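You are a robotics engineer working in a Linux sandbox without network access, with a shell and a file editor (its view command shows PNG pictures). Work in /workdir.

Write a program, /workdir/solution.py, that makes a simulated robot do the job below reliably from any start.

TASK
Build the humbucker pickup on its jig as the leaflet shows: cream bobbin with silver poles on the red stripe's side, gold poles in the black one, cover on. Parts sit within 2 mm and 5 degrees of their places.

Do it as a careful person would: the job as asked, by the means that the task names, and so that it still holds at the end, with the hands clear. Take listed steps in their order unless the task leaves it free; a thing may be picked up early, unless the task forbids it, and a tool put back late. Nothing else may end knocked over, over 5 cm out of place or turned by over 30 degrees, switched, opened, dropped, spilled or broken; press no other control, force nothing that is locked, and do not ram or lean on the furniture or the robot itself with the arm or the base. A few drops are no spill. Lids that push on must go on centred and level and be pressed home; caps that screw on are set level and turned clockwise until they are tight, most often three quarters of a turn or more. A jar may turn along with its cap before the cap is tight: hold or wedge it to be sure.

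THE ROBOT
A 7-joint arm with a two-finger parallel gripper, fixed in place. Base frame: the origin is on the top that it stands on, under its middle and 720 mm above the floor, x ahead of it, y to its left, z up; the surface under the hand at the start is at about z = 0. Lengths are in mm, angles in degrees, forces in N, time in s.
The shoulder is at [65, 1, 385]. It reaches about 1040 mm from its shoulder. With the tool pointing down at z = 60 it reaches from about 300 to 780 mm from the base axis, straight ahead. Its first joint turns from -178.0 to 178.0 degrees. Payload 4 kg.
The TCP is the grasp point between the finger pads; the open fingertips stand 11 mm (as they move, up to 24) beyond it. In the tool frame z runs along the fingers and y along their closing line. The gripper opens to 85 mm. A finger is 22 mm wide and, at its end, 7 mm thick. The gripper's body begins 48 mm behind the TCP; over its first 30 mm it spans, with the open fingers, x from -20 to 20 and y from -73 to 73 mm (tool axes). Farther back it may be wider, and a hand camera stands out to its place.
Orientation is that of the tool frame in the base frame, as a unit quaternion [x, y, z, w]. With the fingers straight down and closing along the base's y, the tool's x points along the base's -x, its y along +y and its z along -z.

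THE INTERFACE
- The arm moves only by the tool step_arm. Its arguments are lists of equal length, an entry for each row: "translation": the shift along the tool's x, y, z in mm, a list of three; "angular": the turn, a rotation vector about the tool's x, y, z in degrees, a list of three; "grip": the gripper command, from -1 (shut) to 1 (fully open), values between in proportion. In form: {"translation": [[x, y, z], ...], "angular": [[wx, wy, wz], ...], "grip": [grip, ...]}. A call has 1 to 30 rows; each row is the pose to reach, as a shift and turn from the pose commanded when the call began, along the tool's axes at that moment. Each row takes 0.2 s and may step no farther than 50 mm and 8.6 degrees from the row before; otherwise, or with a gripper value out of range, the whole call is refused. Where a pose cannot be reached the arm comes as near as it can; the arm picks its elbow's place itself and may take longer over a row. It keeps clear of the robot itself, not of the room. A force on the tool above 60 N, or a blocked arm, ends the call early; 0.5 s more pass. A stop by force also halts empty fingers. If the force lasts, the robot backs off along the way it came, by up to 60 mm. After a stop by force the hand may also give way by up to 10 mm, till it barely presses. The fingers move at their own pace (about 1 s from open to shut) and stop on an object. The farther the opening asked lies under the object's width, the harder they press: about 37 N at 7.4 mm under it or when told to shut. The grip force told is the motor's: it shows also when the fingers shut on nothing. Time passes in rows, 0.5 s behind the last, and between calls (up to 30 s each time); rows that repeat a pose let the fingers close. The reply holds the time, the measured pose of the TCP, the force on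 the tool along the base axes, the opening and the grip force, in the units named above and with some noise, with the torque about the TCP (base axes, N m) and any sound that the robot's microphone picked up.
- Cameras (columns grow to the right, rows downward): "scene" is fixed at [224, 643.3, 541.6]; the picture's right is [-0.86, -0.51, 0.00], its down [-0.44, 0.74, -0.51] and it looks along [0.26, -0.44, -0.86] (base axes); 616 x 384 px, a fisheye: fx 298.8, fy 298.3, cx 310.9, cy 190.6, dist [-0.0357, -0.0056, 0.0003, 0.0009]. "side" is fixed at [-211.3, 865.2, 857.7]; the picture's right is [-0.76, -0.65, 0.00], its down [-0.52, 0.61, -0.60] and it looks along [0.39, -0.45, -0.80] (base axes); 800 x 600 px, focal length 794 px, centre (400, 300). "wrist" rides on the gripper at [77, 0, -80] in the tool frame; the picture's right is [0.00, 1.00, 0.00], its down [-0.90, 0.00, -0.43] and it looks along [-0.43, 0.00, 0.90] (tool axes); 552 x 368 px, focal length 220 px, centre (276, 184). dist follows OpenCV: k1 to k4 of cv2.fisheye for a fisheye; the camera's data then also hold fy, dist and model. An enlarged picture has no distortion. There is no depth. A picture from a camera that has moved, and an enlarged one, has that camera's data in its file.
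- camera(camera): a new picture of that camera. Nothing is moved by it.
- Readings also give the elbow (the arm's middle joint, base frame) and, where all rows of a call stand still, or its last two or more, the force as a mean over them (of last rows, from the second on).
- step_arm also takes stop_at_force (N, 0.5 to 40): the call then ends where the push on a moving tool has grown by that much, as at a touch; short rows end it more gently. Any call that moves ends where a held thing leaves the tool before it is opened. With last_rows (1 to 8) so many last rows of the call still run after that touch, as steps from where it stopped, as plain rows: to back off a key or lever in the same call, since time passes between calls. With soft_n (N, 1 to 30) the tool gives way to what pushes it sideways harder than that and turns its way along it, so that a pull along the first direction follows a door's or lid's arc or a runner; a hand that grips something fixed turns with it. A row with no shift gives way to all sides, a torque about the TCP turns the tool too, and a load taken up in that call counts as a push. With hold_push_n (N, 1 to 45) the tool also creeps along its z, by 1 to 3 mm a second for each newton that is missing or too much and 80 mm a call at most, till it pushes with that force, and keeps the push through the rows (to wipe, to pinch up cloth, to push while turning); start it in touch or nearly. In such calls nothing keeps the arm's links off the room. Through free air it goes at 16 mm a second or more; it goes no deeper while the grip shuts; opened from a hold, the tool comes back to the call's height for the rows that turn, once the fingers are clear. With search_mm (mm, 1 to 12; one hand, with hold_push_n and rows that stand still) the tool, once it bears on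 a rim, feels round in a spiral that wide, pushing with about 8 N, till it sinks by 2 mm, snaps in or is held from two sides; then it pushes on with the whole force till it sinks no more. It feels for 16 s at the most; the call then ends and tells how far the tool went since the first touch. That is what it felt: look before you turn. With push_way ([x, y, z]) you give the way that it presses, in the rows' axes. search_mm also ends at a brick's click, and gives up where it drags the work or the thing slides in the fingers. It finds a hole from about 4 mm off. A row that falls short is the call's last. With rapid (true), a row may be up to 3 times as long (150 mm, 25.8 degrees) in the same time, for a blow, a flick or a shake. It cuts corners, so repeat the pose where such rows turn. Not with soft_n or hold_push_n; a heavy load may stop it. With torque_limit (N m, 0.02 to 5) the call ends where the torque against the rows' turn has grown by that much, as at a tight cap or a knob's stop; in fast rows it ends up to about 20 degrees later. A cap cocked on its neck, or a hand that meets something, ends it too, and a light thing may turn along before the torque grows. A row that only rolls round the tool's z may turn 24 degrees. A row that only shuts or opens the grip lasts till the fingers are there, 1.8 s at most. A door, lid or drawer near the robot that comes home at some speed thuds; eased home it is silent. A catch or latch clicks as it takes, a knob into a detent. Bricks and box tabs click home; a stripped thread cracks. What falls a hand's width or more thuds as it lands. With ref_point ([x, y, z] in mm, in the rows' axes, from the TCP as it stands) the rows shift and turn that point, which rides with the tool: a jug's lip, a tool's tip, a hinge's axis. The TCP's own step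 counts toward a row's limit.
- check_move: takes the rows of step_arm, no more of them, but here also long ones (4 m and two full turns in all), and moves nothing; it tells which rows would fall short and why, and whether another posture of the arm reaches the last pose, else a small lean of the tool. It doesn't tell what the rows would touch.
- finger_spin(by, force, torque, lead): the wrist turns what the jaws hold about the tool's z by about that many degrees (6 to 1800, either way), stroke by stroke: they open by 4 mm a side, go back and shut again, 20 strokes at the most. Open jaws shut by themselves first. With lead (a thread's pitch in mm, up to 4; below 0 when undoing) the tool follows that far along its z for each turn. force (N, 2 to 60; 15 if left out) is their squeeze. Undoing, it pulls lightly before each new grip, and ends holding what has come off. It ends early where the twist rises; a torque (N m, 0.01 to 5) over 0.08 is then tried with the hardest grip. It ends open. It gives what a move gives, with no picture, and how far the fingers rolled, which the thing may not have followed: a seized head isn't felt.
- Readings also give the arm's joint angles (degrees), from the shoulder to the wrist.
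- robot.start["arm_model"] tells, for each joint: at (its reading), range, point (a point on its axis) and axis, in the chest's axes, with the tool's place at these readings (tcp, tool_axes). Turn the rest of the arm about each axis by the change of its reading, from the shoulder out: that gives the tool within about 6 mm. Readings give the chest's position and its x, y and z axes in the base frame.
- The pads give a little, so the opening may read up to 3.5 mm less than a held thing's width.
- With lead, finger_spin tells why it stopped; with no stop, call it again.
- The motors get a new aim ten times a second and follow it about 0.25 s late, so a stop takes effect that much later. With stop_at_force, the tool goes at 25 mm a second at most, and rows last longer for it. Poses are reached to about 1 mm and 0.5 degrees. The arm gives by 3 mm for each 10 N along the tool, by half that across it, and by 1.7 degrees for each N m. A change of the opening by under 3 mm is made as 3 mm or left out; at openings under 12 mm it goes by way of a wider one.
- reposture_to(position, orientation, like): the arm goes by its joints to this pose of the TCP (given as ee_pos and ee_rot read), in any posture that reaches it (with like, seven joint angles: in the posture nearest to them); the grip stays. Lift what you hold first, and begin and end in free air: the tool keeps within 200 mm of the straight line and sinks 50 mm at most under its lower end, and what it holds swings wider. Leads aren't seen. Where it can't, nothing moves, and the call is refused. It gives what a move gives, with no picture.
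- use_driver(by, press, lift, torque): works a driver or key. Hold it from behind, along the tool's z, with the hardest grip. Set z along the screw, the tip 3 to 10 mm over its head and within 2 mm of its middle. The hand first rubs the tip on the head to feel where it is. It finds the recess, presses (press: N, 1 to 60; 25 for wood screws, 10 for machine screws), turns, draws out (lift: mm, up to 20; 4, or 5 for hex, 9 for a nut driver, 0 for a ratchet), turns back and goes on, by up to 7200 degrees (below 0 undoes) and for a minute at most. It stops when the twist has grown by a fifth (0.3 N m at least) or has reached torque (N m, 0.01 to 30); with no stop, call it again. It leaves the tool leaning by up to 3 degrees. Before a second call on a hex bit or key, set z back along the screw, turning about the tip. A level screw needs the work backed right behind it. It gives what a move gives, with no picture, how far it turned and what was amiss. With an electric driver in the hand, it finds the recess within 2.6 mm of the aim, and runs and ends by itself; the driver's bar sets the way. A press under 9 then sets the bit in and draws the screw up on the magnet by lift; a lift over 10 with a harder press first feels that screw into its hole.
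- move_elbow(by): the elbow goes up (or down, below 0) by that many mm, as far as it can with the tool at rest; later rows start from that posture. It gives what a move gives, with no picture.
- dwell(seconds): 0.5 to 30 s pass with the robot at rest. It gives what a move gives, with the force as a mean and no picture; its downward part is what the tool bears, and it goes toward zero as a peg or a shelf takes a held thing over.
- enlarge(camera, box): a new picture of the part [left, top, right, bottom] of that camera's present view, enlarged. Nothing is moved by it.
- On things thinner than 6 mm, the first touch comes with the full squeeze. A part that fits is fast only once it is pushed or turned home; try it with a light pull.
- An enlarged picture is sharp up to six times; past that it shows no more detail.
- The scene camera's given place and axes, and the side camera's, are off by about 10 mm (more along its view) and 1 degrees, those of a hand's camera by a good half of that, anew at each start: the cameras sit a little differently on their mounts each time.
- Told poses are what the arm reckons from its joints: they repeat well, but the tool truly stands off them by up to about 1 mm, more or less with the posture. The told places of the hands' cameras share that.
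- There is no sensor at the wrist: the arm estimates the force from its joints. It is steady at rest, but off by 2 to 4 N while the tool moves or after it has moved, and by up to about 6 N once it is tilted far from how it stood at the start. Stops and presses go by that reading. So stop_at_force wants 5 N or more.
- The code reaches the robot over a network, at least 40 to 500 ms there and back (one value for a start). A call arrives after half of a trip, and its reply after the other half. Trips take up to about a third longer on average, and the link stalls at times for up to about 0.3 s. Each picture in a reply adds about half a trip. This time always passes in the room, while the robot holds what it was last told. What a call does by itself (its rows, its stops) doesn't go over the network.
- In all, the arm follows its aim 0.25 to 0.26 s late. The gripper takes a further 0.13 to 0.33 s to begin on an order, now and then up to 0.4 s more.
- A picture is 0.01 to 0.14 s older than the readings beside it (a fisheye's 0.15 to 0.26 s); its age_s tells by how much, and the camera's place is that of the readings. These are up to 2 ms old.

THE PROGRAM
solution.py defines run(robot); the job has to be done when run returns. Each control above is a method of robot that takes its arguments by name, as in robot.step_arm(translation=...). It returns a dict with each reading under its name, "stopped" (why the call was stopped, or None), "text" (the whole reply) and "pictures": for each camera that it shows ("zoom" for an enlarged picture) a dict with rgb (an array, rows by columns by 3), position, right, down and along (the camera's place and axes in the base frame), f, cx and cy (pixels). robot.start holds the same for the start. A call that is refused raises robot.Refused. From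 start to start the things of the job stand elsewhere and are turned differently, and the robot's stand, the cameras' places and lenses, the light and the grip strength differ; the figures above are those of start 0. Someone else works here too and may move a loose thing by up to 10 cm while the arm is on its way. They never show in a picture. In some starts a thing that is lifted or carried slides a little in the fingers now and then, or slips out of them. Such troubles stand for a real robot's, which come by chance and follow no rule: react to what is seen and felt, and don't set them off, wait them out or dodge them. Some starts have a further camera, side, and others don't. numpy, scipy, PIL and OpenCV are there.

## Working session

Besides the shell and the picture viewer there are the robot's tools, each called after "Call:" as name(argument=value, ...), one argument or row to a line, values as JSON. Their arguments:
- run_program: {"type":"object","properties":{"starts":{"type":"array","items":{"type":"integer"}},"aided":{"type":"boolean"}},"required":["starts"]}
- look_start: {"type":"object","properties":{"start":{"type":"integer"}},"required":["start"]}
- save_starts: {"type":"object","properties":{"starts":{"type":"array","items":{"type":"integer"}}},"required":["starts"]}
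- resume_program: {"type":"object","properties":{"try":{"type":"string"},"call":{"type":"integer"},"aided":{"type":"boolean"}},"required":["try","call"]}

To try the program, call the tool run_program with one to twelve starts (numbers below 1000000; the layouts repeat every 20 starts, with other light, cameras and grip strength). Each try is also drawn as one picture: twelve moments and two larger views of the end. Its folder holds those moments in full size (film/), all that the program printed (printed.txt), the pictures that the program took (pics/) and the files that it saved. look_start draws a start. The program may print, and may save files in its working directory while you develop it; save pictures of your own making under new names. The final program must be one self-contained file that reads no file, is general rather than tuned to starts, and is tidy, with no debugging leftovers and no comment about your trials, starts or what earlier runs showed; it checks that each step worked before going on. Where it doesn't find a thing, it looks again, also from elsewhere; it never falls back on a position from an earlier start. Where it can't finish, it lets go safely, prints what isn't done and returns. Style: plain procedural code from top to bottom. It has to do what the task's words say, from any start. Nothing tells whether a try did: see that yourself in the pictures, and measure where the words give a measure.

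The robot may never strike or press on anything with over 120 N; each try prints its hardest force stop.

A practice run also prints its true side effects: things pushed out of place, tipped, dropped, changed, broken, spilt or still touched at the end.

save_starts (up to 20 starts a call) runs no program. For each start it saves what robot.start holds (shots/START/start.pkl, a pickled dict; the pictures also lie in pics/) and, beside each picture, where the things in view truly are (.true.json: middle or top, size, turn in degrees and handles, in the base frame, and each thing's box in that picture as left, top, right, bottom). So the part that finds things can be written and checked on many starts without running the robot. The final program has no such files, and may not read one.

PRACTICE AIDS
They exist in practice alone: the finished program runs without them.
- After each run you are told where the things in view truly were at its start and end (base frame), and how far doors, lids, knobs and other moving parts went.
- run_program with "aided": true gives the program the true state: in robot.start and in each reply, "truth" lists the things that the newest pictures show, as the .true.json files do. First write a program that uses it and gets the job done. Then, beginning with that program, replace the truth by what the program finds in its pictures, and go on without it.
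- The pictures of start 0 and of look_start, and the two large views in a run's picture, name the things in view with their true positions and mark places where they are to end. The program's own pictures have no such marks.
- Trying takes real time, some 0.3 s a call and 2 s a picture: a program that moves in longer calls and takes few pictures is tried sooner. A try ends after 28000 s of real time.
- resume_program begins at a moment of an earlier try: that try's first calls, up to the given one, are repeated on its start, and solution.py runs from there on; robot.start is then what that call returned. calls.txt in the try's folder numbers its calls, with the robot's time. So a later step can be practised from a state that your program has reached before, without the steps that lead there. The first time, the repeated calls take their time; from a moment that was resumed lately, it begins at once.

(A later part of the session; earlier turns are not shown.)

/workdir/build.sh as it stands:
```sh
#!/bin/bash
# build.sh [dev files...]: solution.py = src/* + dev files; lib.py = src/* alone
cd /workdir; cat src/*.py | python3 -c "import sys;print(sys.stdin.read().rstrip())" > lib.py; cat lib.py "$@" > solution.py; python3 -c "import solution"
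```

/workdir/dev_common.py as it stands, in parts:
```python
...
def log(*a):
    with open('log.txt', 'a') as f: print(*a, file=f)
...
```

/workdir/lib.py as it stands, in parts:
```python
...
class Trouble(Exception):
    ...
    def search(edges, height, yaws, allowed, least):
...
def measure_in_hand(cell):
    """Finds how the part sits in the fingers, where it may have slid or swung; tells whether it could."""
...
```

Call:
run_program(
  starts=[1117,1380,1339,1329,1262,1263,1245,1397,1202,1280,1347,1335],
)

```text
start 1117: the program ran to its end; ended at 596 s after 355 calls; force stops 0; side effects: none; picture: runs/054_start1117/film.png
truly, at the start (base frame, mm): brass baseplate middle [645.0, -120.0, 25.0], turned 0.0 degrees; wound cream bobbin middle [627.0, -54.0, 16.0], turned -176.0 degrees; wound black bobbin middle [530.0, 36.0, 16.0], turned 82.0 degrees; silver pole piece middle [241.0, -232.0, 10.0], turned 113.0 degrees; silver pole piece middle [295.0, -30.0, 19.0], turned 28.0 degrees; silver pole piece middle [541.0, -141.0, 19.0], turned 174.0 degrees; silver pole piece middle [368.0, -179.0, 10.0], turned 155.0 degrees; gold pole piece middle [307.0, -57.0, 19.0], turned 134.0 degrees; gold pole piece middle [287.0, -133.0, 23.0], turned 0.0 degrees; gold pole piece middle [323.0, -133.0, 23.0], turned 0.0 degrees; gold pole piece middle [468.0, -173.0, 10.0], turned 79.0 degrees; black pickup cover middle [402.0, 33.0, 17.0], turned 2.0 degrees; pickup jig middle [480.0, -70.0, 24.0], turned 0.0 degrees; pickup parts board middle [480.0, -60.0, 9.0], turned 0.0 degrees
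truly, at the end (base frame, mm): brass baseplate middle [480.0, -70.0, 36.0], turned 0.0 degrees; wound cream bobbin middle [479.0, -81.0, 39.0], turned -180.0 degrees; wound black bobbin middle [480.0, -59.0, 39.0], turned 0.0 degrees; silver pole piece middle [489.0, -81.0, 42.0], turned 168.0 degrees; silver pole piece middle [508.0, -81.0, 42.0], turned 17.0 degrees; silver pole piece middle [451.0, -82.0, 42.0], turned -72.0 degrees; silver pole piece middle [470.0, -81.0, 42.0], turned 163.0 degrees; gold pole piece middle [451.0, -59.0, 42.0], turned 102.0 degrees; gold pole piece middle [508.0, -59.0, 42.0], turned 31.0 degrees; gold pole piece middle [471.0, -59.0, 42.0], turned 15.0 degrees; gold pole piece middle [490.0, -59.0, 42.0], turned 165.0 degrees; black pickup cover middle [480.0, -70.0, 41.0], turned 0.0 degrees; pickup jig middle [480.0, -70.0, 24.0], turned 0.0 degrees; pickup parts board middle [480.0, -60.0, 9.0], turned 0.0 degrees; pickup leaflet middle [472.0, 203.0, 133.0], turned -3.0 degrees; blue flannel middle [901.0, 80.0, 17.0], its own corners [[828.0, 50.0, 1.0], [928.0, 6.0, 2.0], [997.0, 103.0, 7.0], [821.0, 154.0, 3.0]], 30% lying open
The pickup is built.

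start 1380: the program ran to its end; ended at 591 s after 358 calls; force stops 0; side effects: none; picture: runs/054_start1380/film.png
truly, at the start (base frame, mm): brass baseplate middle [130.0, 305.0, 25.0], turned -90.0 degrees; wound cream bobbin middle [195.0, 305.0, 16.0], turned -90.0 degrees; wound black bobbin middle [270.0, 266.0, 16.0], turned 102.0 degrees; silver pole piece middle [117.0, 699.0, 23.0], turned -90.0 degrees; silver pole piece middle [193.0, 579.0, 19.0], turned 45.0 degrees; silver pole piece middle [100.0, 534.0, 19.0], turned 59.0 degrees; silver pole piece middle [85.0, 611.0, 10.0], turned 101.0 degrees; gold pole piece middle [194.0, 609.0, 19.0], turned 103.0 degrees; gold pole piece middle [220.0, 618.0, 19.0], turned 8.0 degrees; gold pole piece middle [73.0, 370.0, 10.0], turned -168.0 degrees; gold pole piece middle [78.0, 322.0, 10.0], turned 28.0 degrees; black pickup cover middle [241.0, 692.0, 17.0], turned -132.0 degrees; pickup jig middle [180.0, 470.0, 24.0], turned -90.0 degrees; pickup parts board middle [190.0, 470.0, 9.0], turned -90.0 degrees
truly, at the end (base frame, mm): brass baseplate middle [180.0, 470.0, 36.0], turned -90.0 degrees; wound cream bobbin middle [169.0, 470.0, 39.0], turned -90.0 degrees; wound black bobbin middle [191.0, 470.0, 39.0], turned 90.0 degrees; silver pole piece middle [169.0, 460.0, 42.0], turned -105.0 degrees; silver pole piece middle [169.0, 498.0, 42.0], turned 135.0 degrees; silver pole piece middle [169.0, 479.0, 42.0], turned 44.0 degrees; silver pole piece middle [169.0, 441.0, 42.0], turned -158.0 degrees; gold pole piece middle [191.0, 441.0, 42.0], turned 107.0 degrees; gold pole piece middle [191.0, 498.0, 42.0], turned 107.0 degrees; gold pole piece middle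 [191.0, 479.0, 42.0], turned 173.0 degrees; gold pole piece middle [191.0, 460.0, 42.0], turned 18.0 degrees; black pickup cover middle [180.0, 470.0, 41.0], turned -90.0 degrees; pickup jig middle [180.0, 470.0, 24.0], turned -90.0 degrees; pickup parts board middle [190.0, 470.0, 9.0], turned -90.0 degrees; pickup leaflet middle [450.0, 399.0, 133.0], turned -80.0 degrees
The pickup is built.

start 1339: the program ran to its end; ended at 645 s after 415 calls; force stops 0; side effects: none; picture: runs/054_start1339/film.png
truly, at the start (base frame, mm): brass baseplate middle [53.0, -237.0, 25.0], turned 135.0 degrees; wound cream bobbin middle [7.0, -283.0, 16.0], turned 135.0 degrees; wound black bobbin middle [-93.0, -322.0, 15.0], turned 163.0 degrees; silver pole piece middle [412.0, -440.0, 10.0], turned 151.0 degrees; silver pole piece middle [269.0, -531.0, 19.0], turned 111.0 degrees; silver pole piece middle [234.0, -336.0, 10.0], turned 9.0 degrees; silver pole piece middle [156.0, -267.0, 5.0], turned -41.0 degrees; gold pole piece middle [216.0, -540.0, 19.0], turned 70.0 degrees; gold pole piece middle [278.0, -607.0, 19.0], turned -94.0 degrees; gold pole piece middle [177.0, -238.0, 10.0], turned 96.0 degrees; gold pole piece middle [253.0, -366.0, 10.0], turned 93.0 degrees; black pickup cover middle [30.0, -439.0, 17.0], turned 160.0 degrees
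truly, at the end (base frame, mm): brass baseplate middle [134.0, -389.0, 36.0], turned 135.0 degrees; wound cream bobbin middle [142.0, -381.0, 39.0], turned 135.0 degrees; wound black bobbin middle [127.0, -397.0, 39.0], turned 135.0 degrees; silver pole piece middle [149.0, -388.0, 42.0], turned 119.0 degrees; silver pole piece middle [162.0, -401.0, 42.0], turned 176.0 degrees; silver pole piece middle [136.0, -374.0, 42.0], turned -2.0 degrees; silver pole piece middle [122.0, -361.0, 42.0], turned 90.0 degrees; gold pole piece middle [133.0, -403.0, 42.0], turned 64.0 degrees; gold pole piece middle [106.0, -377.0, 42.0], turned -87.0 degrees; gold pole piece middle [147.0, -417.0, 42.0], turned 176.0 degrees; gold pole piece middle [120.0, -390.0, 42.0], turned 81.0 degrees; black pickup cover middle [134.0, -389.0, 41.0], turned -45.0 degrees; pickup jig middle [134.0, -389.0, 24.0], turned 135.0 degrees; pickup parts board middle [127.0, -396.0, 9.0], turned 135.0 degrees; pickup leaflet middle [-76.0, -562.0, 133.0], turned 133.0 degrees
The pickup is built.

start 1329: the program ran to its end; ended at 858 s after 521 calls; force stops 0; side effects: none; picture: runs/054_start1329/film.png
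truly, at the start (base frame, mm): brass baseplate middle [180.0, 255.0, 25.0], turned -90.0 degrees; wound cream bobbin middle [249.0, 215.0, 16.0], turned 95.0 degrees; wound black bobbin middle [349.0, 197.0, 13.0], turned 103.0 degrees; silver pole piece middle [120.0, 638.0, 10.0], turned 119.0 degrees; silver pole piece middle [209.0, 613.0, 23.0], turned -90.0 degrees; silver pole piece middle [114.0, 265.0, 10.0], turned -151.0 degrees; silver pole piece middle [91.0, 349.0, 10.0], turned -127.0 degrees; gold pole piece middle [236.0, 611.0, 19.0], turned 140.0 degrees; gold pole piece middle [277.0, 559.0, 19.0], turned 74.0 degrees; gold pole piece middle [121.0, 341.0, 10.0], turned 45.0 degrees; gold pole piece middle [119.0, 304.0, 10.0], turned 173.0 degrees; black pickup cover middle [319.0, 644.0, 17.0], turned 33.0 degrees; pickup jig middle [230.0, 420.0, 24.0], turned -90.0 degrees; pickup parts board middle [240.0, 420.0, 9.0], turned -90.0 degrees
truly, at the end (base frame, mm): brass baseplate middle [230.0, 420.0, 36.0], turned -90.0 degrees; wound cream bobbin middle [219.0, 419.0, 39.0], turned -89.0 degrees; wound black bobbin middle [241.0, 419.0, 39.0], turned 90.0 degrees; silver pole piece middle [218.0, 429.0, 42.0], turned 134.0 degrees; silver pole piece middle [219.0, 391.0, 42.0], turned -90.0 degrees; silver pole piece middle [218.0, 448.0, 42.0], turned -93.0 degrees; silver pole piece middle [219.0, 410.0, 42.0], turned -130.0 degrees; gold pole piece middle [241.0, 410.0, 42.0], turned 135.0 degrees; gold pole piece middle [241.0, 429.0, 42.0], turned 180.0 degrees; gold pole piece middle [241.0, 391.0, 42.0], turned 132.0 degrees; gold pole piece middle [241.0, 448.0, 42.0], turned -108.0 degrees; black pickup cover middle [230.0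, 420.0, 41.0], turned 90.0 degrees; pickup jig middle [230.0, 420.0, 24.0], turned -90.0 degrees; pickup parts board middle [240.0, 420.0, 9.0], turned -90.0 degrees; pickup leaflet middle [488.0, 368.0, 133.0], turned -91.0 degrees
Trying again: the cream bobbin is not in the fingers.
Trying again: a move was stopped: stopped in row 7: the held thing left the tool; the commanded pose is now the measured one.
Trying again: a move was stopped: stopped in row 12: the held thing left the tool; the commanded pose is now the measured one.
Trying again: a move was stopped: stopped in row 7: the held thing left the tool; the commanded pose is now the measured one.
The pickup is built.

start 1262: the program ran to its end; ended at 615 s after 399 calls; force stops 0; side effects: none; picture: runs/054_start1262/film.png
truly, at the start (base frame, mm): brass baseplate middle [18.0, -272.0, 25.0], turned 135.0 degrees; wound cream bobbin middle [-28.0, -318.0, 16.0], turned 135.0 degrees; wound black bobbin middle [-126.0, -337.0, 16.0], turned 176.0 degrees; silver pole piece middle [353.0, -496.0, 10.0], turned -163.0 degrees; silver pole piece middle [162.0, -545.0, 19.0], turned 158.0 degrees; silver pole piece middle [250.0, -428.0, 10.0], turned 48.0 degrees; silver pole piece middle [136.0, -314.0, 10.0], turned 114.0 degrees; gold pole piece middle [187.0, -535.0, 19.0], turned -150.0 degrees; gold pole piece middle [308.0, -494.0, 10.0], turned -146.0 degrees; gold pole piece middle [255.0, -491.0, 23.0], turned 135.0 degrees; gold pole piece middle [209.0, -441.0, 19.0], turned -95.0 degrees; black pickup cover middle [218.0, -619.0, 17.0], turned -31.0 degrees; pickup jig middle [99.0, -424.0, 24.0], turned 135.0 degrees; pickup parts board middle [92.0,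 -431.0, 9.0], turned 135.0 degrees; pickup leaflet middle [-54.0, -637.0, 133.0], turned 137.0 degrees
truly, at the end (base frame, mm): brass baseplate middle [99.0, -424.0, 36.0], turned 135.0 degrees; wound cream bobbin middle [106.0, -417.0, 39.0], turned 135.0 degrees; wound black bobbin middle [91.0, -432.0, 39.0], turned -46.0 degrees; silver pole piece middle [86.0, -396.0, 42.0], turned -70.0 degrees; silver pole piece middle [126.0, -437.0, 42.0], turned -121.0 degrees; silver pole piece middle [113.0, -423.0, 42.0], turned 28.0 degrees; silver pole piece middle [99.0, -410.0, 42.0], turned -147.0 degrees; gold pole piece middle [84.0, -425.0, 42.0], turned -150.0 degrees; gold pole piece middle [111.0, -452.0, 42.0], turned -67.0 degrees; gold pole piece middle [97.0, -439.0, 42.0], turned 120.0 degrees; gold pole piece middle [71.0, -411.0, 42.0], turned -87.0 degrees; black pickup cover middle [98.0, -425.0, 41.0], turned -45.0 degrees; pickup jig middle [99.0, -424.0, 24.0], turned 135.0 degrees; pickup parts board middle [92.0, -431.0, 9.0], turned 135.0 degrees; pickup leaflet middle [-54.0, -637.0, 133.0], turned 137.0 degrees; blue flannel middle [-305.0, -233.0, 17.0], its own corners [[-232.0, -264.0, 1.0], [-272.0, -161.0, 2.0], [-389.0, -181.0, 7.0], [-300.0, -342.0, 3.0]], 30% lying open
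Trying again: a move was stopped: stopped in row 6: the held thing left the tool; the commanded pose is now the measured one.
Trying again: a move was stopped: stopped in row 12: the held thing left the tool; the commanded pose is now the measured one.
The pickup is built.

start 1263: the program ran to its end; ended at 717 s after 380 calls; force stops 0; side effects: none; picture: runs/054_start1263/film.png
truly, at the start (base frame, mm): brass baseplate middle [80.0, 255.0, 25.0], turned -90.0 degrees; wound cream bobbin middle [165.0, 226.0, 16.0], turned 31.0 degrees; wound black bobbin middle [225.0, 487.0, 16.0], turned 93.0 degrees; silver pole piece middle [67.0, 649.0, 23.0], turned -90.0 degrees; silver pole piece middle [138.0, 645.0, 19.0], turned 169.0 degrees; silver pole piece middle [117.0, 515.0, 19.0], turned 119.0 degrees; silver pole piece middle [60.0, 408.0, 19.0], turned -40.0 degrees; gold pole piece middle [156.0, 529.0, 19.0], turned 75.0 degrees; gold pole piece middle [67.0, 613.0, 23.0], turned -90.0 degrees; gold pole piece middle [58.0, 499.0, 19.0], turned -61.0 degrees; gold pole piece middle [-16.0, 328.0, 10.0], turned -81.0 degrees; black pickup cover middle [195.0, 595.0, 17.0], turned -90.0 degrees; pickup jig middle [130.0, 420.0, 24.0], turned -90.0 degrees
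truly, at the end (base frame, mm): brass baseplate middle [130.0, 420.0, 36.0], turned -90.0 degrees; wound cream bobbin middle [119.0, 419.0, 39.0], turned 90.0 degrees; wound black bobbin middle [141.0, 419.0, 39.0], turned 90.0 degrees; silver pole piece middle [118.0, 410.0, 42.0], turned -91.0 degrees; silver pole piece middle [119.0, 448.0, 42.0], turned -110.0 degrees; silver pole piece middle [119.0, 429.0, 42.0], turned 107.0 degrees; silver pole piece middle [119.0, 391.0, 42.0], turned -50.0 degrees; gold pole piece middle [141.0, 429.0, 42.0], turned 75.0 degrees; gold pole piece middle [141.0, 448.0, 42.0], turned 0.0 degrees; gold pole piece middle [141.0, 391.0, 42.0], turned -75.0 degrees; gold pole piece middle [141.0, 410.0, 42.0], turned -100.0 degrees; black pickup cover middle [130.0, 420.0, 41.0], turned -90.0 degrees; pickup jig middle [130.0, 420.0, 24.0], turned -90.0 degrees; pickup parts board middle [140.0, 420.0, 9.0], turned -90.0 degrees; pickup leaflet middle [376.0, 362.0, 133.0], turned -93.0 degrees
Trying again: the silver pole is not in the fingers.
The pickup is built.

start 1245: the program ran to its end; ended at 836 s after 460 calls; force stops 0; side effects: none; picture: runs/054_start1245/film.png
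truly, at the start (base frame, mm): brass baseplate middle [130.0, 305.0, 25.0], turned -90.0 degrees; wound cream bobbin middle [206.0, 245.0, 16.0], turned -98.0 degrees; wound black bobbin middle [303.0, 353.0, 11.0], turned -86.0 degrees; silver pole piece middle [22.0, 703.0, 10.0], turned -174.0 degrees; silver pole piece middle [241.0, 722.0, 19.0], turned -139.0 degrees; silver pole piece middle [186.0, 603.0, 19.0], turned -26.0 degrees; silver pole piece middle [114.0, 427.0, 19.0], turned -41.0 degrees; gold pole piece middle [199.0, 687.0, 19.0], turned 35.0 degrees; gold pole piece middle [64.0, 667.0, 5.0], turned 87.0 degrees; gold pole piece middle [65.0, 595.0, 5.0], turned 91.0 degrees; gold pole piece middle [94.0, 491.0, 19.0], turned 43.0 degrees; black pickup cover middle [271.0, 610.0, 17.0], turned -84.0 degrees; pickup jig middle [180.0, 470.0, 24.0], turned -90.0 degrees; pickup parts board middle [190.0, 470.0, 9.0], turned -90.0 degrees; pickup leaflet middle [450.0, 491.0, 133.0], turned -92.0 degrees
truly, at the end (base frame, mm): brass baseplate middle [180.0, 470.0, 36.0], turned -90.0 degrees; wound cream bobbin middle [169.0, 469.0, 39.0], turned -90.0 degrees; wound black bobbin middle [191.0, 469.0, 39.0], turned -90.0 degrees; silver pole piece middle [169.0, 498.0, 42.0], turned -108.0 degrees; silver pole piece middle [169.0, 441.0, 42.0], turned -130.0 degrees; silver pole piece middle [169.0, 460.0, 42.0], turned -19.0 degrees; silver pole piece middle [169.0, 479.0, 42.0], turned -46.0 degrees; gold pole piece middle [191.0, 498.0, 42.0], turned 135.0 degrees; gold pole piece middle [191.0, 441.0, 42.0], turned 103.0 degrees; gold pole piece middle [191.0, 459.0, 42.0], turned 45.0 degrees; gold pole piece middle [191.0, 479.0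, 42.0], turned 17.0 degrees; black pickup cover middle [180.0, 469.0, 41.0], turned -90.0 degrees; pickup jig middle [180.0, 470.0, 24.0], turned -90.0 degrees; pickup parts board middle [190.0, 470.0, 9.0], turned -90.0 degrees; pickup leaflet middle [450.0, 491.0, 133.0], turned -92.0 degrees; blue flannel middle [330.0, 49.0, 17.0], its own corners [[300.0, 122.0, 1.0], [256.0, 22.0, 2.0], [353.0, -47.0, 7.0], [404.0, 129.0, 3.0]], 30% lying open
The pickup is built.

start 1397: the program ran to its end; ended at 599 s after 355 calls; force stops 0; side effects: none; picture: runs/054_start1397/film.png
truly, at the start (base frame, mm): brass baseplate middle [645.0, -120.0, 25.0], turned 0.0 degrees; wound cream bobbin middle [627.0, -54.0, 16.0], turned -176.0 degrees; wound black bobbin middle [530.0, 36.0, 16.0], turned 82.0 degrees; silver pole piece middle [241.0, -232.0, 10.0], turned 113.0 degrees; silver pole piece middle [295.0, -30.0, 19.0], turned 28.0 degrees; silver pole piece middle [541.0, -141.0, 19.0], turned 174.0 degrees; silver pole piece middle [368.0, -179.0, 10.0], turned 155.0 degrees; gold pole piece middle [307.0, -57.0, 19.0], turned 134.0 degrees; gold pole piece middle [287.0, -133.0, 23.0], turned 0.0 degrees; gold pole piece middle [323.0, -133.0, 23.0], turned 0.0 degrees; gold pole piece middle [468.0, -173.0, 10.0], turned 79.0 degrees; black pickup cover middle [402.0, 33.0, 17.0], turned 2.0 degrees; pickup jig middle [480.0, -70.0, 24.0], turned 0.0 degrees; pickup parts board middle [480.0, -60.0, 9.0], turned 0.0 degrees
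truly, at the end (base frame, mm): brass baseplate middle [480.0, -70.0, 36.0], turned 0.0 degrees; wound cream bobbin middle [479.0, -81.0, 39.0], turned -180.0 degrees; wound black bobbin middle [479.0, -59.0, 39.0], turned 0.0 degrees; silver pole piece middle [507.0, -81.0, 42.0], turned 169.0 degrees; silver pole piece middle [469.0, -81.0, 42.0], turned 16.0 degrees; silver pole piece middle [488.0, -81.0, 42.0], turned 168.0 degrees; silver pole piece middle [450.0, -81.0, 42.0], turned -107.0 degrees; gold pole piece middle [489.0, -59.0, 42.0], turned 108.0 degrees; gold pole piece middle [507.0, -59.0, 42.0], turned 12.0 degrees; gold pole piece middle [451.0, -59.0, 42.0], turned 104.0 degrees; gold pole piece middle [470.0, -59.0, 42.0], turned 163.0 degrees; black pickup cover middle [479.0, -70.0, 41.0], turned 0.0 degrees; pickup jig middle [480.0, -70.0, 24.0], turned 0.0 degrees; pickup parts board middle [480.0, -60.0, 9.0], turned 0.0 degrees; pickup leaflet middle [472.0, 203.0, 133.0], turned -3.0 degrees
The pickup is built.

start 1202: the program ran to its end; ended at 535 s after 353 calls; force stops 0; side effects: none; picture: runs/054_start1202/film.png
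truly, at the start (base frame, mm): brass baseplate middle [18.0, -272.0, 25.0], turned 135.0 degrees; wound cream bobbin middle [-28.0, -318.0, 16.0], turned 135.0 degrees; wound black bobbin middle [-126.0, -337.0, 16.0], turned 176.0 degrees; silver pole piece middle [353.0, -496.0, 10.0], turned -163.0 degrees; silver pole piece middle [162.0, -545.0, 19.0], turned 158.0 degrees; silver pole piece middle [250.0, -428.0, 10.0], turned 48.0 degrees; silver pole piece middle [136.0, -314.0, 10.0], turned 114.0 degrees; gold pole piece middle [187.0, -535.0, 19.0], turned -150.0 degrees; gold pole piece middle [308.0, -494.0, 10.0], turned -146.0 degrees; gold pole piece middle [255.0, -491.0, 23.0], turned 135.0 degrees; gold pole piece middle [209.0, -441.0, 19.0], turned -95.0 degrees; black pickup cover middle [218.0, -619.0, 17.0], turned -31.0 degrees
truly, at the end (base frame, mm): brass baseplate middle [99.0, -424.0, 36.0], turned 135.0 degrees; wound cream bobbin middle [106.0, -416.0, 39.0], turned 136.0 degrees; wound black bobbin middle [91.0, -432.0, 39.0], turned -45.0 degrees; silver pole piece middle [100.0, -409.0, 42.0], turned 173.0 degrees; silver pole piece middle [126.0, -436.0, 42.0], turned -126.0 degrees; silver pole piece middle [86.0, -396.0, 42.0], turned 27.0 degrees; silver pole piece middle [113.0, -422.0, 42.0], turned 124.0 degrees; gold pole piece middle [70.0, -412.0, 42.0], turned -150.0 degrees; gold pole piece middle [111.0, -452.0, 42.0], turned -63.0 degrees; gold pole piece middle [97.0, -438.0, 42.0], turned 119.0 degrees; gold pole piece middle [84.0, -425.0, 42.0], turned -86.0 degrees; black pickup cover middle [99.0, -424.0, 41.0], turned -45.0 degrees; pickup jig middle [99.0, -424.0, 24.0], turned 135.0 degrees; pickup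 parts board middle [92.0, -431.0, 9.0], turned 135.0 degrees; pickup leaflet middle [-54.0, -637.0, 133.0], turned 137.0 degrees; blue flannel middle [-305.0, -233.0, 17.0], its own corners [[-232.0, -264.0, 1.0], [-272.0, -161.0, 2.0], [-389.0, -181.0, 7.0], [-300.0, -342.0, 3.0]], 30% lying open
The pickup is built.

start 1280: the program ran to its end; ended at 707 s after 418 calls; force stops 0; side effects: none; picture: runs/054_start1280/film.png
truly, at the start (base frame, mm): brass baseplate middle [130.0, 305.0, 25.0], turned -90.0 degrees; wound cream bobbin middle [195.0, 305.0, 16.0], turned -90.0 degrees; wound black bobbin middle [270.0, 266.0, 16.0], turned 102.0 degrees; silver pole piece middle [117.0, 699.0, 23.0], turned -90.0 degrees; silver pole piece middle [193.0, 579.0, 19.0], turned 45.0 degrees; silver pole piece middle [100.0, 534.0, 19.0], turned 59.0 degrees; silver pole piece middle [85.0, 611.0, 10.0], turned 101.0 degrees; gold pole piece middle [194.0, 609.0, 19.0], turned 103.0 degrees; gold pole piece middle [220.0, 618.0, 19.0], turned 8.0 degrees; gold pole piece middle [73.0, 370.0, 10.0], turned -168.0 degrees; gold pole piece middle [78.0, 322.0, 10.0], turned 28.0 degrees; black pickup cover middle [241.0, 692.0, 17.0], turned -132.0 degrees
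truly, at the end (base frame, mm): brass baseplate middle [180.0, 470.0, 36.0], turned -90.0 degrees; wound cream bobbin middle [169.0, 470.0, 39.0], turned -90.0 degrees; wound black bobbin middle [190.0, 470.0, 39.0], turned 90.0 degrees; silver pole piece middle [169.0, 498.0, 42.0], turned 0.0 degrees; silver pole piece middle [169.0, 479.0, 42.0], turned -15.0 degrees; silver pole piece middle [169.0, 461.0, 42.0], turned 45.0 degrees; silver pole piece middle [169.0, 441.0, 42.0], turned -159.0 degrees; gold pole piece middle [190.0, 441.0, 42.0], turned 22.0 degrees; gold pole piece middle [190.0, 479.0, 42.0], turned 18.0 degrees; gold pole piece middle [191.0, 499.0, 42.0], turned -72.0 degrees; gold pole piece middle [190.0, 461.0, 42.0], turned 18.0 degrees; black pickup cover middle [180.0, 470.0, 41.0], turned -90.0 degrees; pickup jig middle [180.0, 470.0, 24.0], turned -90.0 degrees; pickup parts board middle [190.0, 470.0, 9.0], turned -90.0 degrees; pickup leaflet middle [450.0, 399.0, 133.0], turned -80.0 degrees
Trying again: a move was stopped: stopped in row 16: the held thing left the tool; the commanded pose is now the measured one.
Trying again: the black bobbin is not where it was seen.
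Trying again: the black bobbin is not in the fingers.
The pickup is built.

start 1347: the program ran to its end; ended at 654 s after 416 calls; force stops 0; side effects: none; picture: runs/054_start1347/film.png
truly, at the start (base frame, mm): brass baseplate middle [180.0, 305.0, 25.0], turned -90.0 degrees; wound cream bobbin middle [303.0, 212.0, 16.0], turned 165.0 degrees; wound black bobbin middle [336.0, 517.0, 16.0], turned 84.0 degrees; silver pole piece middle [118.0, 692.0, 5.0], turned 89.0 degrees; silver pole piece middle [238.0, 685.0, 19.0], turned -122.0 degrees; silver pole piece middle [107.0, 396.0, 10.0], turned -4.0 degrees; silver pole piece middle [158.0, 565.0, 19.0], turned -117.0 degrees; gold pole piece middle [251.0, 604.0, 19.0], turned -165.0 degrees; gold pole piece middle [246.0, 577.0, 19.0], turned -67.0 degrees; gold pole piece middle [129.0, 597.0, 10.0], turned -118.0 degrees; gold pole piece middle [92.0, 331.0, 10.0], turned 33.0 degrees; black pickup cover middle [295.0, 645.0, 17.0], turned -90.0 degrees; pickup leaflet middle [507.0, 487.0, 133.0], turned -86.0 degrees; pickup jig middle [230.0, 470.0, 24.0], turned -90.0 degrees; pickup parts board middle [240.0, 470.0, 9.0], turned -90.0 degrees; blue flannel middle [380.0, 49.0, 17.0], its own corners [[350.0, 122.0, 1.0], [306.0, 22.0, 2.0], [403.0, -47.0, 7.0], [454.0, 129.0, 3.0]], 30% lying open
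truly, at the end (base frame, mm): brass baseplate middle [230.0, 470.0, 36.0], turned -90.0 degrees; wound cream bobbin middle [219.0, 470.0, 39.0], turned -90.0 degrees; wound black bobbin middle [240.0, 470.0, 39.0], turned 90.0 degrees; silver pole piece middle [219.0, 442.0, 42.0], turned -133.0 degrees; silver pole piece middle [219.0, 498.0, 42.0], turned -34.0 degrees; silver pole piece middle [219.0, 461.0, 42.0], turned -13.0 degrees; silver pole piece middle [219.0, 479.0, 42.0], turned -108.0 degrees; gold pole piece middle [240.0, 442.0, 42.0], turned -165.0 degrees; gold pole piece middle [240.0, 461.0, 42.0], turned -80.0 degrees; gold pole piece middle [240.0, 480.0, 42.0], turned 164.0 degrees; gold pole piece middle [240.0, 498.0, 42.0], turned 129.0 degrees; black pickup cover middle [230.0, 470.0, 41.0], turned -90.0 degrees; pickup jig middle [230.0, 470.0, 24.0], turned -90.0 degrees; pickup parts board middle [240.0, 470.0, 9.0], turned -90.0 degrees; pickup leaflet middle [507.0, 487.0, 133.0], turned -86.0 degrees; blue flannel middle [380.0, 49.0, 17.0], its own corners [[350.0, 122.0, 1.0], [306.0, 22.0, 2.0], [403.0, -47.0, 7.0], [454.0, 129.0, 3.0]], 30% lying open
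The pickup is built.

start 1335: the program ran to its end; ended at 681 s after 432 calls; force stops 0; side effects: none; picture: runs/054_start1335/film.png
truly, at the start (base frame, mm): brass baseplate middle [18.0, -272.0, 25.0], turned 135.0 degrees; wound cream bobbin middle [-127.0, -288.0, 16.0], turned 19.0 degrees; wound black bobbin middle [-76.0, -332.0, 16.0], turned -152.0 degrees; silver pole piece middle [340.0, -490.0, 10.0], turned -90.0 degrees; silver pole piece middle [312.0, -498.0, 9.0], turned -113.0 degrees; silver pole piece middle [122.0, -327.0, 19.0], turned 55.0 degrees; silver pole piece middle [20.0, -338.0, 19.0], turned -103.0 degrees; gold pole piece middle [276.0, -571.0, 23.0], turned 135.0 degrees; gold pole piece middle [244.0, -668.0, 5.0], turned 45.0 degrees; gold pole piece middle [150.0, -247.0, 10.0], turned -10.0 degrees; gold pole piece middle [131.0, -295.0, 10.0], turned 156.0 degrees; black pickup cover middle [76.0, -540.0, 17.0], turned -66.0 degrees; pickup leaflet middle [-100.0, -602.0, 133.0], turned 139.0 degrees; blue flannel middle [-305.0, -233.0, 17.0], its own corners [[-232.0, -264.0, 1.0], [-272.0, -161.0, 2.0], [-389.0, -181.0, 7.0], [-300.0, -342.0, 3.0]], 30% lying open; pickup jig middle [99.0, -424.0, 24.0], turned 135.0 degrees; pickup parts board middle [92.0, -431.0, 9.0], turned 135.0 degrees
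truly, at the end (base frame, mm): brass baseplate middle [99.0, -424.0, 36.0], turned 135.0 degrees; wound cream bobbin middle [106.0, -416.0, 39.0], turned 135.0 degrees; wound black bobbin middle [91.0, -431.0, 39.0], turned -45.0 degrees; silver pole piece middle [113.0, -423.0, 42.0], turned -107.0 degrees; silver pole piece middle [86.0, -396.0, 42.0], turned -150.0 degrees; silver pole piece middle [99.0, -409.0, 42.0], turned 64.0 degrees; silver pole piece middle [127.0, -436.0, 42.0], turned -1.0 degrees; gold pole piece middle [85.0, -424.0, 42.0], turned 119.0 degrees; gold pole piece middle [71.0, -411.0, 42.0], turned 28.0 degrees; gold pole piece middle [98.0, -438.0, 42.0], turned -35.0 degrees; gold pole piece middle [111.0, -451.0, 42.0], turned -123.0 degrees; black pickup cover middle [99.0, -424.0, 41.0], turned -45.0 degrees; pickup jig middle [99.0, -424.0, 24.0], turned 135.0 degrees; pickup parts board middle [92.0, -431.0, 9.0], turned 135.0 degrees; pickup leaflet middle [-100.0, -602.0, 133.0], turned 139.0 degrees; blue flannel middle [-305.0, -233.0, 17.0], its own corners [[-232.0, -264.0, 1.0], [-272.0, -161.0, 2.0], [-389.0, -181.0, 7.0], [-300.0, -342.0, 3.0]], 30% lying open
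The pickup is built.
```

```bash
cd /workdir
python3 - <<'EOF'
import glob,re,collections,numpy as np
D=collections.defaultdict(list)
for f in sorted(glob.glob('runs/054*/log.txt')):
    t=open(f).read()
    print(f[14:-8],re.search(r'mount (\[.*?\])',t).group(1),'passes',t[:t.index('\nstation')].count('snap #'),'re-aims',t.count('lowered False'))
    for c,s,q,sh in re.findall(r'fit-share (\w+) (\w+) ([-\d.]+) ([\d.]+)',t): D[c,s].append((float(sh),float(q),f[14:-8]))
for k in sorted(D):
    a=sorted(D[k]); print(k,len(a),'lowest shares',[(x[0],x[2]) for x in a[:2]],'p5',a[len(a)//20][0])
EOF
for s in 1263 1280; do echo == $s; grep -v "fit\|snap\|loose\|cpu" runs/054_start$s/log.txt | sed 's/ q\[.*\]//' | grep -B6 "! \(pick\|confirm\|lower_in\)" | cut -c1-150 | tail -16; done
```

```text
1117 [ 7.97  4.82 16.76 -0.31 -0.08  0.1 ] passes 7 re-aims 0
1202 [ 0.89  7.32 -4.91  0.2  -0.47 -0.1 ] passes 7 re-aims 0
1245 [  2.86  -5.82 -11.8   -0.43  -0.54   0.5 ] passes 7 re-aims 0
1262 [ 9.54 -2.49 -4.13  0.51 -0.29  0.08] passes 7 re-aims 0
1263 [ 9.7   0.15  5.63 -0.02 -0.6  -0.52] passes 7 re-aims 0
1280 [-2.59  2.1  -0.07  0.02 -0.49 -0.35] passes 7 re-aims 0
1329 [ 8.9  -5.43  6.36  0.52  0.31 -0.25] passes 7 re-aims 0
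1335 [ 3.1  -1.83 -7.74  0.19 -0.1   0.21] passes 7 re-aims 0
1339 [-8.35 -4.31 -2.53 -0.52 -0.37  0.28] passes 7 re-aims 0
1347 [-3.29 -9.06  1.92  0.32 -0.14 -0.16] passes 7 re-aims 0
1380 [ -5.03   0.7  -15.33  -0.19  -0.41  -0.18] passes 7 re-aims 1
1397 [ 1.33 -5.34 -1.14  0.3   0.08  0.27] passes 7 re-aims 1
('confirm', 'bobbin') 37 lowest shares [(1.0, '1280'), (1.0, '1280')] p5 1.0
('confirm', 'cover') 12 lowest shares [(1.0, '1339'), (1.0, '1262')] p5 1.0
('confirm', 'plate') 12 lowest shares [(1.0, '1263'), (1.0, '1280')] p5 1.0
('confirm', 'pole') 414 lowest shares [(0.9, '1339'), (0.9, '1339')] p5 0.91
('confirm', 'pole_top') 99 lowest shares [(1.0, '1380'), (1.0, '1339')] p5 1.0
('confirm', 'streaks') 24 lowest shares [(0.38, '1329'), (0.38, '1347')] p5 0.38
('fit_jig', 'bobbin') 591 lowest shares [(0.0, '1117'), (0.0, '1117')] p5 0.0
('fit_jig', 'jig') 363 lowest shares [(0.35, '1263'), (0.36, '1329')] p5 0.59
('measure_in_hand', 'bobbin') 56 lowest shares [(0.85, '1339'), (0.85, '1339')] p5 0.86
('measure_in_hand', 'cover') 41 lowest shares [(0.83, '1202'), (0.84, '1245')] p5 0.84
('measure_in_hand', 'plate') 26 lowest shares [(0.56, '1202'), (0.56, '1202')] p5 0.56
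('measure_in_hand', 'pole') 1467 lowest shares [(0.33, '1117'), (0.35, '1117')] p5 0.41
('measure_in_hand', 'pole_foot') 113 lowest shares [(0.81, '1263'), (0.81, '1262')] p5 0.88
('seen_at_seat', 'bobbin') 139 lowest shares [(0.89, '1397'), (0.89, '1397')] p5 0.9
('seen_at_seat', 'cover') 34 lowest shares [(0.69, '1280'), (0.7, '1117')] p5 0.7
('seen_at_seat', 'hole') 149 lowest shares [(1.0, '1117'), (1.0, '1117')] p5 1.0
('seen_at_seat', 'plate') 64 lowest shares [(1.0, '1262'), (1.0, '1263')] p5 1.0
('seen_at_seat', 'pole') 773 lowest shares [(0.57, '1202'), (0.57, '1202')] p5 0.6
('seen_at_seat', 'pole_top') 149 lowest shares [(1.0, '1202'), (1.0, '1262')] p5 1.0
== 1263
    confirmed silver pole q0.69 [ 59.6 407.7  28. ] yaw -90.0 tilt 0.0
   send n2 t316.4 [ 59.6 407.7  78.2] yaw 0.0 tilt 0.0 err [ 0.2 -0.4  0.3] F[0.2, -0.9, 0.9] w19.2  
   send n13 t320.0 [ 59.6 407.7  44.2] yaw 0.0 tilt 0.0 err [ 0.2 -0.1 -0. ] F[-0.4, -1.6, 0.0] w19.2 {'stop_at_force': 7} 
   send n4 t322.2 [ 59.6 407.7  44.2] yaw 0.0 tilt 0.0 err [ 0.2 -0.1  0.3] F[-0.5, -1.4, 0.2] w9.3  
   send n2 t323.5 [ 59.6 407.7  51.3] yaw 0.0 tilt 0.0 err [ 0.6 -0.4  0.3] F[-0.7, -2.1, 0.1] w9.3  
   send n4 t325.1 [ 59.6 407.7  74.3] yaw 0.0 tilt 0.0 err [ 0.2 -0.6  0.3] F[-1.0, -2.0, -1.0] w0.0  stopped in row 4: the held thing left the tool; 
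 ! pick: the silver pole is not in the fingers
== 1280
> try_step t265.4 black bobbin
 > pick t265.4 black bobbin black bobbin
   send n4 t272.4 [178. 427. 205.] yaw -0.2 tilt 0.1 err [-0.   0.  -0.2] F[-2.3, 0.4, 0.2] w31.2  
   send n22 t279.3 [265.7 468.8  76.8] yaw 90.0 tilt 0.0 err [-0.1 -0.3  0.4] F[0.4, 0.9, 1.4] w31.2  
    plan {'cost': 0.9, 'regrasp': False, 'span': 21.0, 'opening': 31.0} goal [265.7 468.8  42.8] yaw 90.0 tilt 0.0
  > confirm t279.3 black bobbin
  ! confirm: the black bobbin is not where it was seen
 ! pick: the black bobbin is not where it was seen
--
  > confirm t303.7 black bobbin
    confirmed black bobbin q0.92 [243.9 406.5  23.2] yaw -89.9 tilt 0.0
   send n2 t305.2 [250.2 406.5  76.5] yaw 90.1 tilt 6.0 err [0.4 0.1 0.2] F[-1.1, 1.1, -0.8] w36.1  
   send n14 t308.7 [246.2 406.5  38.2] yaw 90.1 tilt 6.0 err [ 0.5 -0.2  3.3] F[-1.7, 0.2, 3.2] w36.1 {'stop_at_force': 7} stopped in row 14: the forc
   send n2 t309.8 [246.9 406.3  43.7] yaw 90.4 tilt 6.0 err [-0.2  0.1 -0.2] F[-2.1, 0.1, 1.1] w36.1  
   send n4 t311.8 [246.8 406.4  43.6] yaw 90.4 tilt 6.0 err [0.6 0.5 2.2] F[-0.2, -0.5, 2.3] w13.2  stopped in row 2: the held thing left the tool; th
 ! pick: the black bobbin is not in the fingers
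```

```bash
cd /workdir && python3 - <<'EOF'
import glob,re,collections,numpy as np
for f in sorted(glob.glob('runs/054*/log.txt')):
    t=open(f).read(); out=[]
    for b in re.findall(r'> measure_in_hand(.*?)in hand (\w+) (\[.*?\])',t,re.S):
        r=re.findall(r'fit-share measure_in_hand pole ([-\d.]+) ([\d.]+)',b[0])
        if r: out.append((float(r[1][1]),float(r[1][0]),b[1][0]))
    print(f[14:-8],sorted(out)[:4])
EOF
grep -n "def outline" -A42 src/2_outlines.py | head -70
```

```text
1117 [(0.4, 0.56, 'T'), (0.43, 0.62, 'T'), (0.45, 0.61, 'T'), (0.46, 0.53, 'T')]
1202 [(0.5, 0.65, 'T'), (0.5, 0.7, 'T'), (0.5, 0.72, 'T'), (0.5, 0.72, 'T')]
1245 [(0.51, 0.53, 'T'), (0.51, 0.59, 'T'), (0.51, 0.65, 'T'), (0.51, 0.67, 'T')]
1262 [(0.45, 0.47, 'T'), (0.45, 0.55, 'T'), (0.45, 0.56, 'T'), (0.45, 0.62, 'T')]
1263 [(0.46, 0.6, 'T'), (0.46, 0.7, 'T'), (0.46, 0.71, 'T'), (0.47, 0.63, 'T')]
1280 [(0.51, 0.58, 'T'), (0.51, 0.63, 'T'), (0.51, 0.67, 'T'), (0.51, 0.7, 'T')]
1329 [(0.45, 0.49, 'T'), (0.45, 0.52, 'T'), (0.47, 0.55, 'T'), (0.47, 0.65, 'T')]
1335 [(0.5, 0.74, 'T'), (0.51, 0.64, 'T'), (0.51, 0.66, 'T'), (0.51, 0.68, 'T')]
1339 [(0.43, 0.6, 'T'), (0.44, 0.62, 'T'), (0.45, 0.72, 'T'), (0.46, 0.67, 'T')]
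1347 [(0.46, 0.5, 'T'), (0.47, 0.48, 'T'), (0.51, 0.49, 'T'), (0.51, 0.63, 'T')]
1380 [(0.44, 0.57, 'T'), (0.45, 0.66, 'T'), (0.45, 0.66, 'T'), (0.45, 0.68, 'T')]
1397 [(0.48, 0.47, 'T'), (0.48, 0.51, 'T'), (0.48, 0.68, 'T'), (0.5, 0.64, 'T')]
91:def outline(shape, eye):
92-    """The edges to look for from this eye, both in the shape's own frame.
93-
94-    A shape is a name, or a list of names with their poses."""
95-    if isinstance(shape, list):
96-        return np.vstack([transformed(pose, outline(piece, apply(inv(pose), eye))) for piece, pose in shape])
97-    if shape == "streaks":
98-        return pole_lines(eye, (-45, -22, 0, 22, 45), 8)
99-    if shape == "pole top":
100-        return POLE_TOP
101-    if shape == "pole foot":
102-        bearing = np.degrees(np.arctan2(eye[1], eye[0]))
103-        return arc(0, 0, 0.5 - SIZE["pole"][2], POLE_RADIUS - 0.15, 16, bearing - 55, bearing + 55)
104-    if shape == "hole":
105-        return POLE_HOLE
106-    if shape == "pole":
107-        return pole_outline(eye)
108-    if shape == "bobbin":
109-        return np.vstack([BOBBIN_FACE, WINDING_FOOT[faces_eye(WINDING_FOOT, eye) > 0.18 * eye[2]]])
110-    if shape == "flanges":
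111-        holes = [transformed(shift(z=z), BOBBIN_HOLES) for z, up in ((0, 1), (-14.2, -1))
112-                 if (eye[2] - z) * up > 0.17 * norm(eye)]
113-        return np.vstack([FLANGES[faces_eye(FLANGES, eye) > 0.3 * norm(eye)], WINDING_ENDS, *holes])
114-    if shape == "edgewise":
115-        return outline([("flanges", shift(0, 7.1, -10.5) @ turn(x=-90))], eye)
116-    if shape == "plate":
117-        return np.vstack([silhouette(PLATE_RIM, 2.8, eye), PLATE_HOLES])
118-    if shape == "cover":
119-        return np.vstack([silhouette(COVER_RIM, 15.7, eye), COVER_HOLES])
120-    if shape == "board":
121-        return np.vstack([BOARD_RIM, silhouette(RACK_RIM, RACK_TOP - BOARD_TOP, eye)])
122-    base = np.vstack([silhouette(JIG_RIM, JIG_BASE - BOARD_TOP - 0.5, eye), JIG_STRIPE])
123-    return np.vstack([base, JIG_PLATFORM]) if shape == "bare jig" else base
124-
125-
126-def transformed(pose, edges):
127-    return np.c_[apply(pose, edges[:, :3]), edges[:, 3:] @ pose[:3, :3].T]
128-
129-
```

```bash
cd /workdir && ./build.sh && cp solution.py good_055.py && wc -l solution.py && awk 'length>120' solution.py | wc -l && python -c "import ast;ast.parse(open('solution.py').read())" && grep -n -i -E "truth|debug|open\(|pickle|imwrite|\.save\(" solution.py; ls
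```

```text
1823 solution.py
0
__pycache__
build.sh
data.py
dev_common.py
dev_drop.py
dev_flat.py
dev_job.py
dev_lean.py
dev_pdrop.py
dev_plate.py
dev_side.py
dev_survey.py
dev_t.py
e1.py
ed.py
good_017.py
good_017_dev.py
good_022.py
good_024.py
good_027.py
good_035.py
good_036.py
good_043.py
good_055.py
inhand.pkl
ins.pkl
jd.py
lay.py
lg.sh
lib.py
lib_old.py
m.png
m1.py
m2.py
m3.py
meas.py
mont.py
mv.py
mv2.py
o386.png
o425.png
out.png
pics
rp.py
runs
scan.npy
seatf.pkl
seats.pkl
sheet.py
shots
solution.py
src
start0
t1.py
t10.py
t11.py
t12.py
t13.py
t14.py
t15.py
t16.py
t17.py
t18.py
t19.py
t2.py
t20.py
t21.py
t22.py
t23.py
t24.py
t25.py
t26.py
t27.py
t28.py
t29.py
t3.py
t30.py
t31.py
t32.py
t33.py
t34.py
t35.pkl
t35.py
t36.py
t37.py
t38.py
t39.pkl
t39.py
t4.py
t40.py
t41.py
t5.py
t50.py
t51.py
t52.py
t53.py
t6.py
t7.py
t8.py
t9.py
truth023.py
v701.png
v714a.png
v714b.png
v822.png
v827.png
v830.png
v830b.png
v839.png
x1.npy
```

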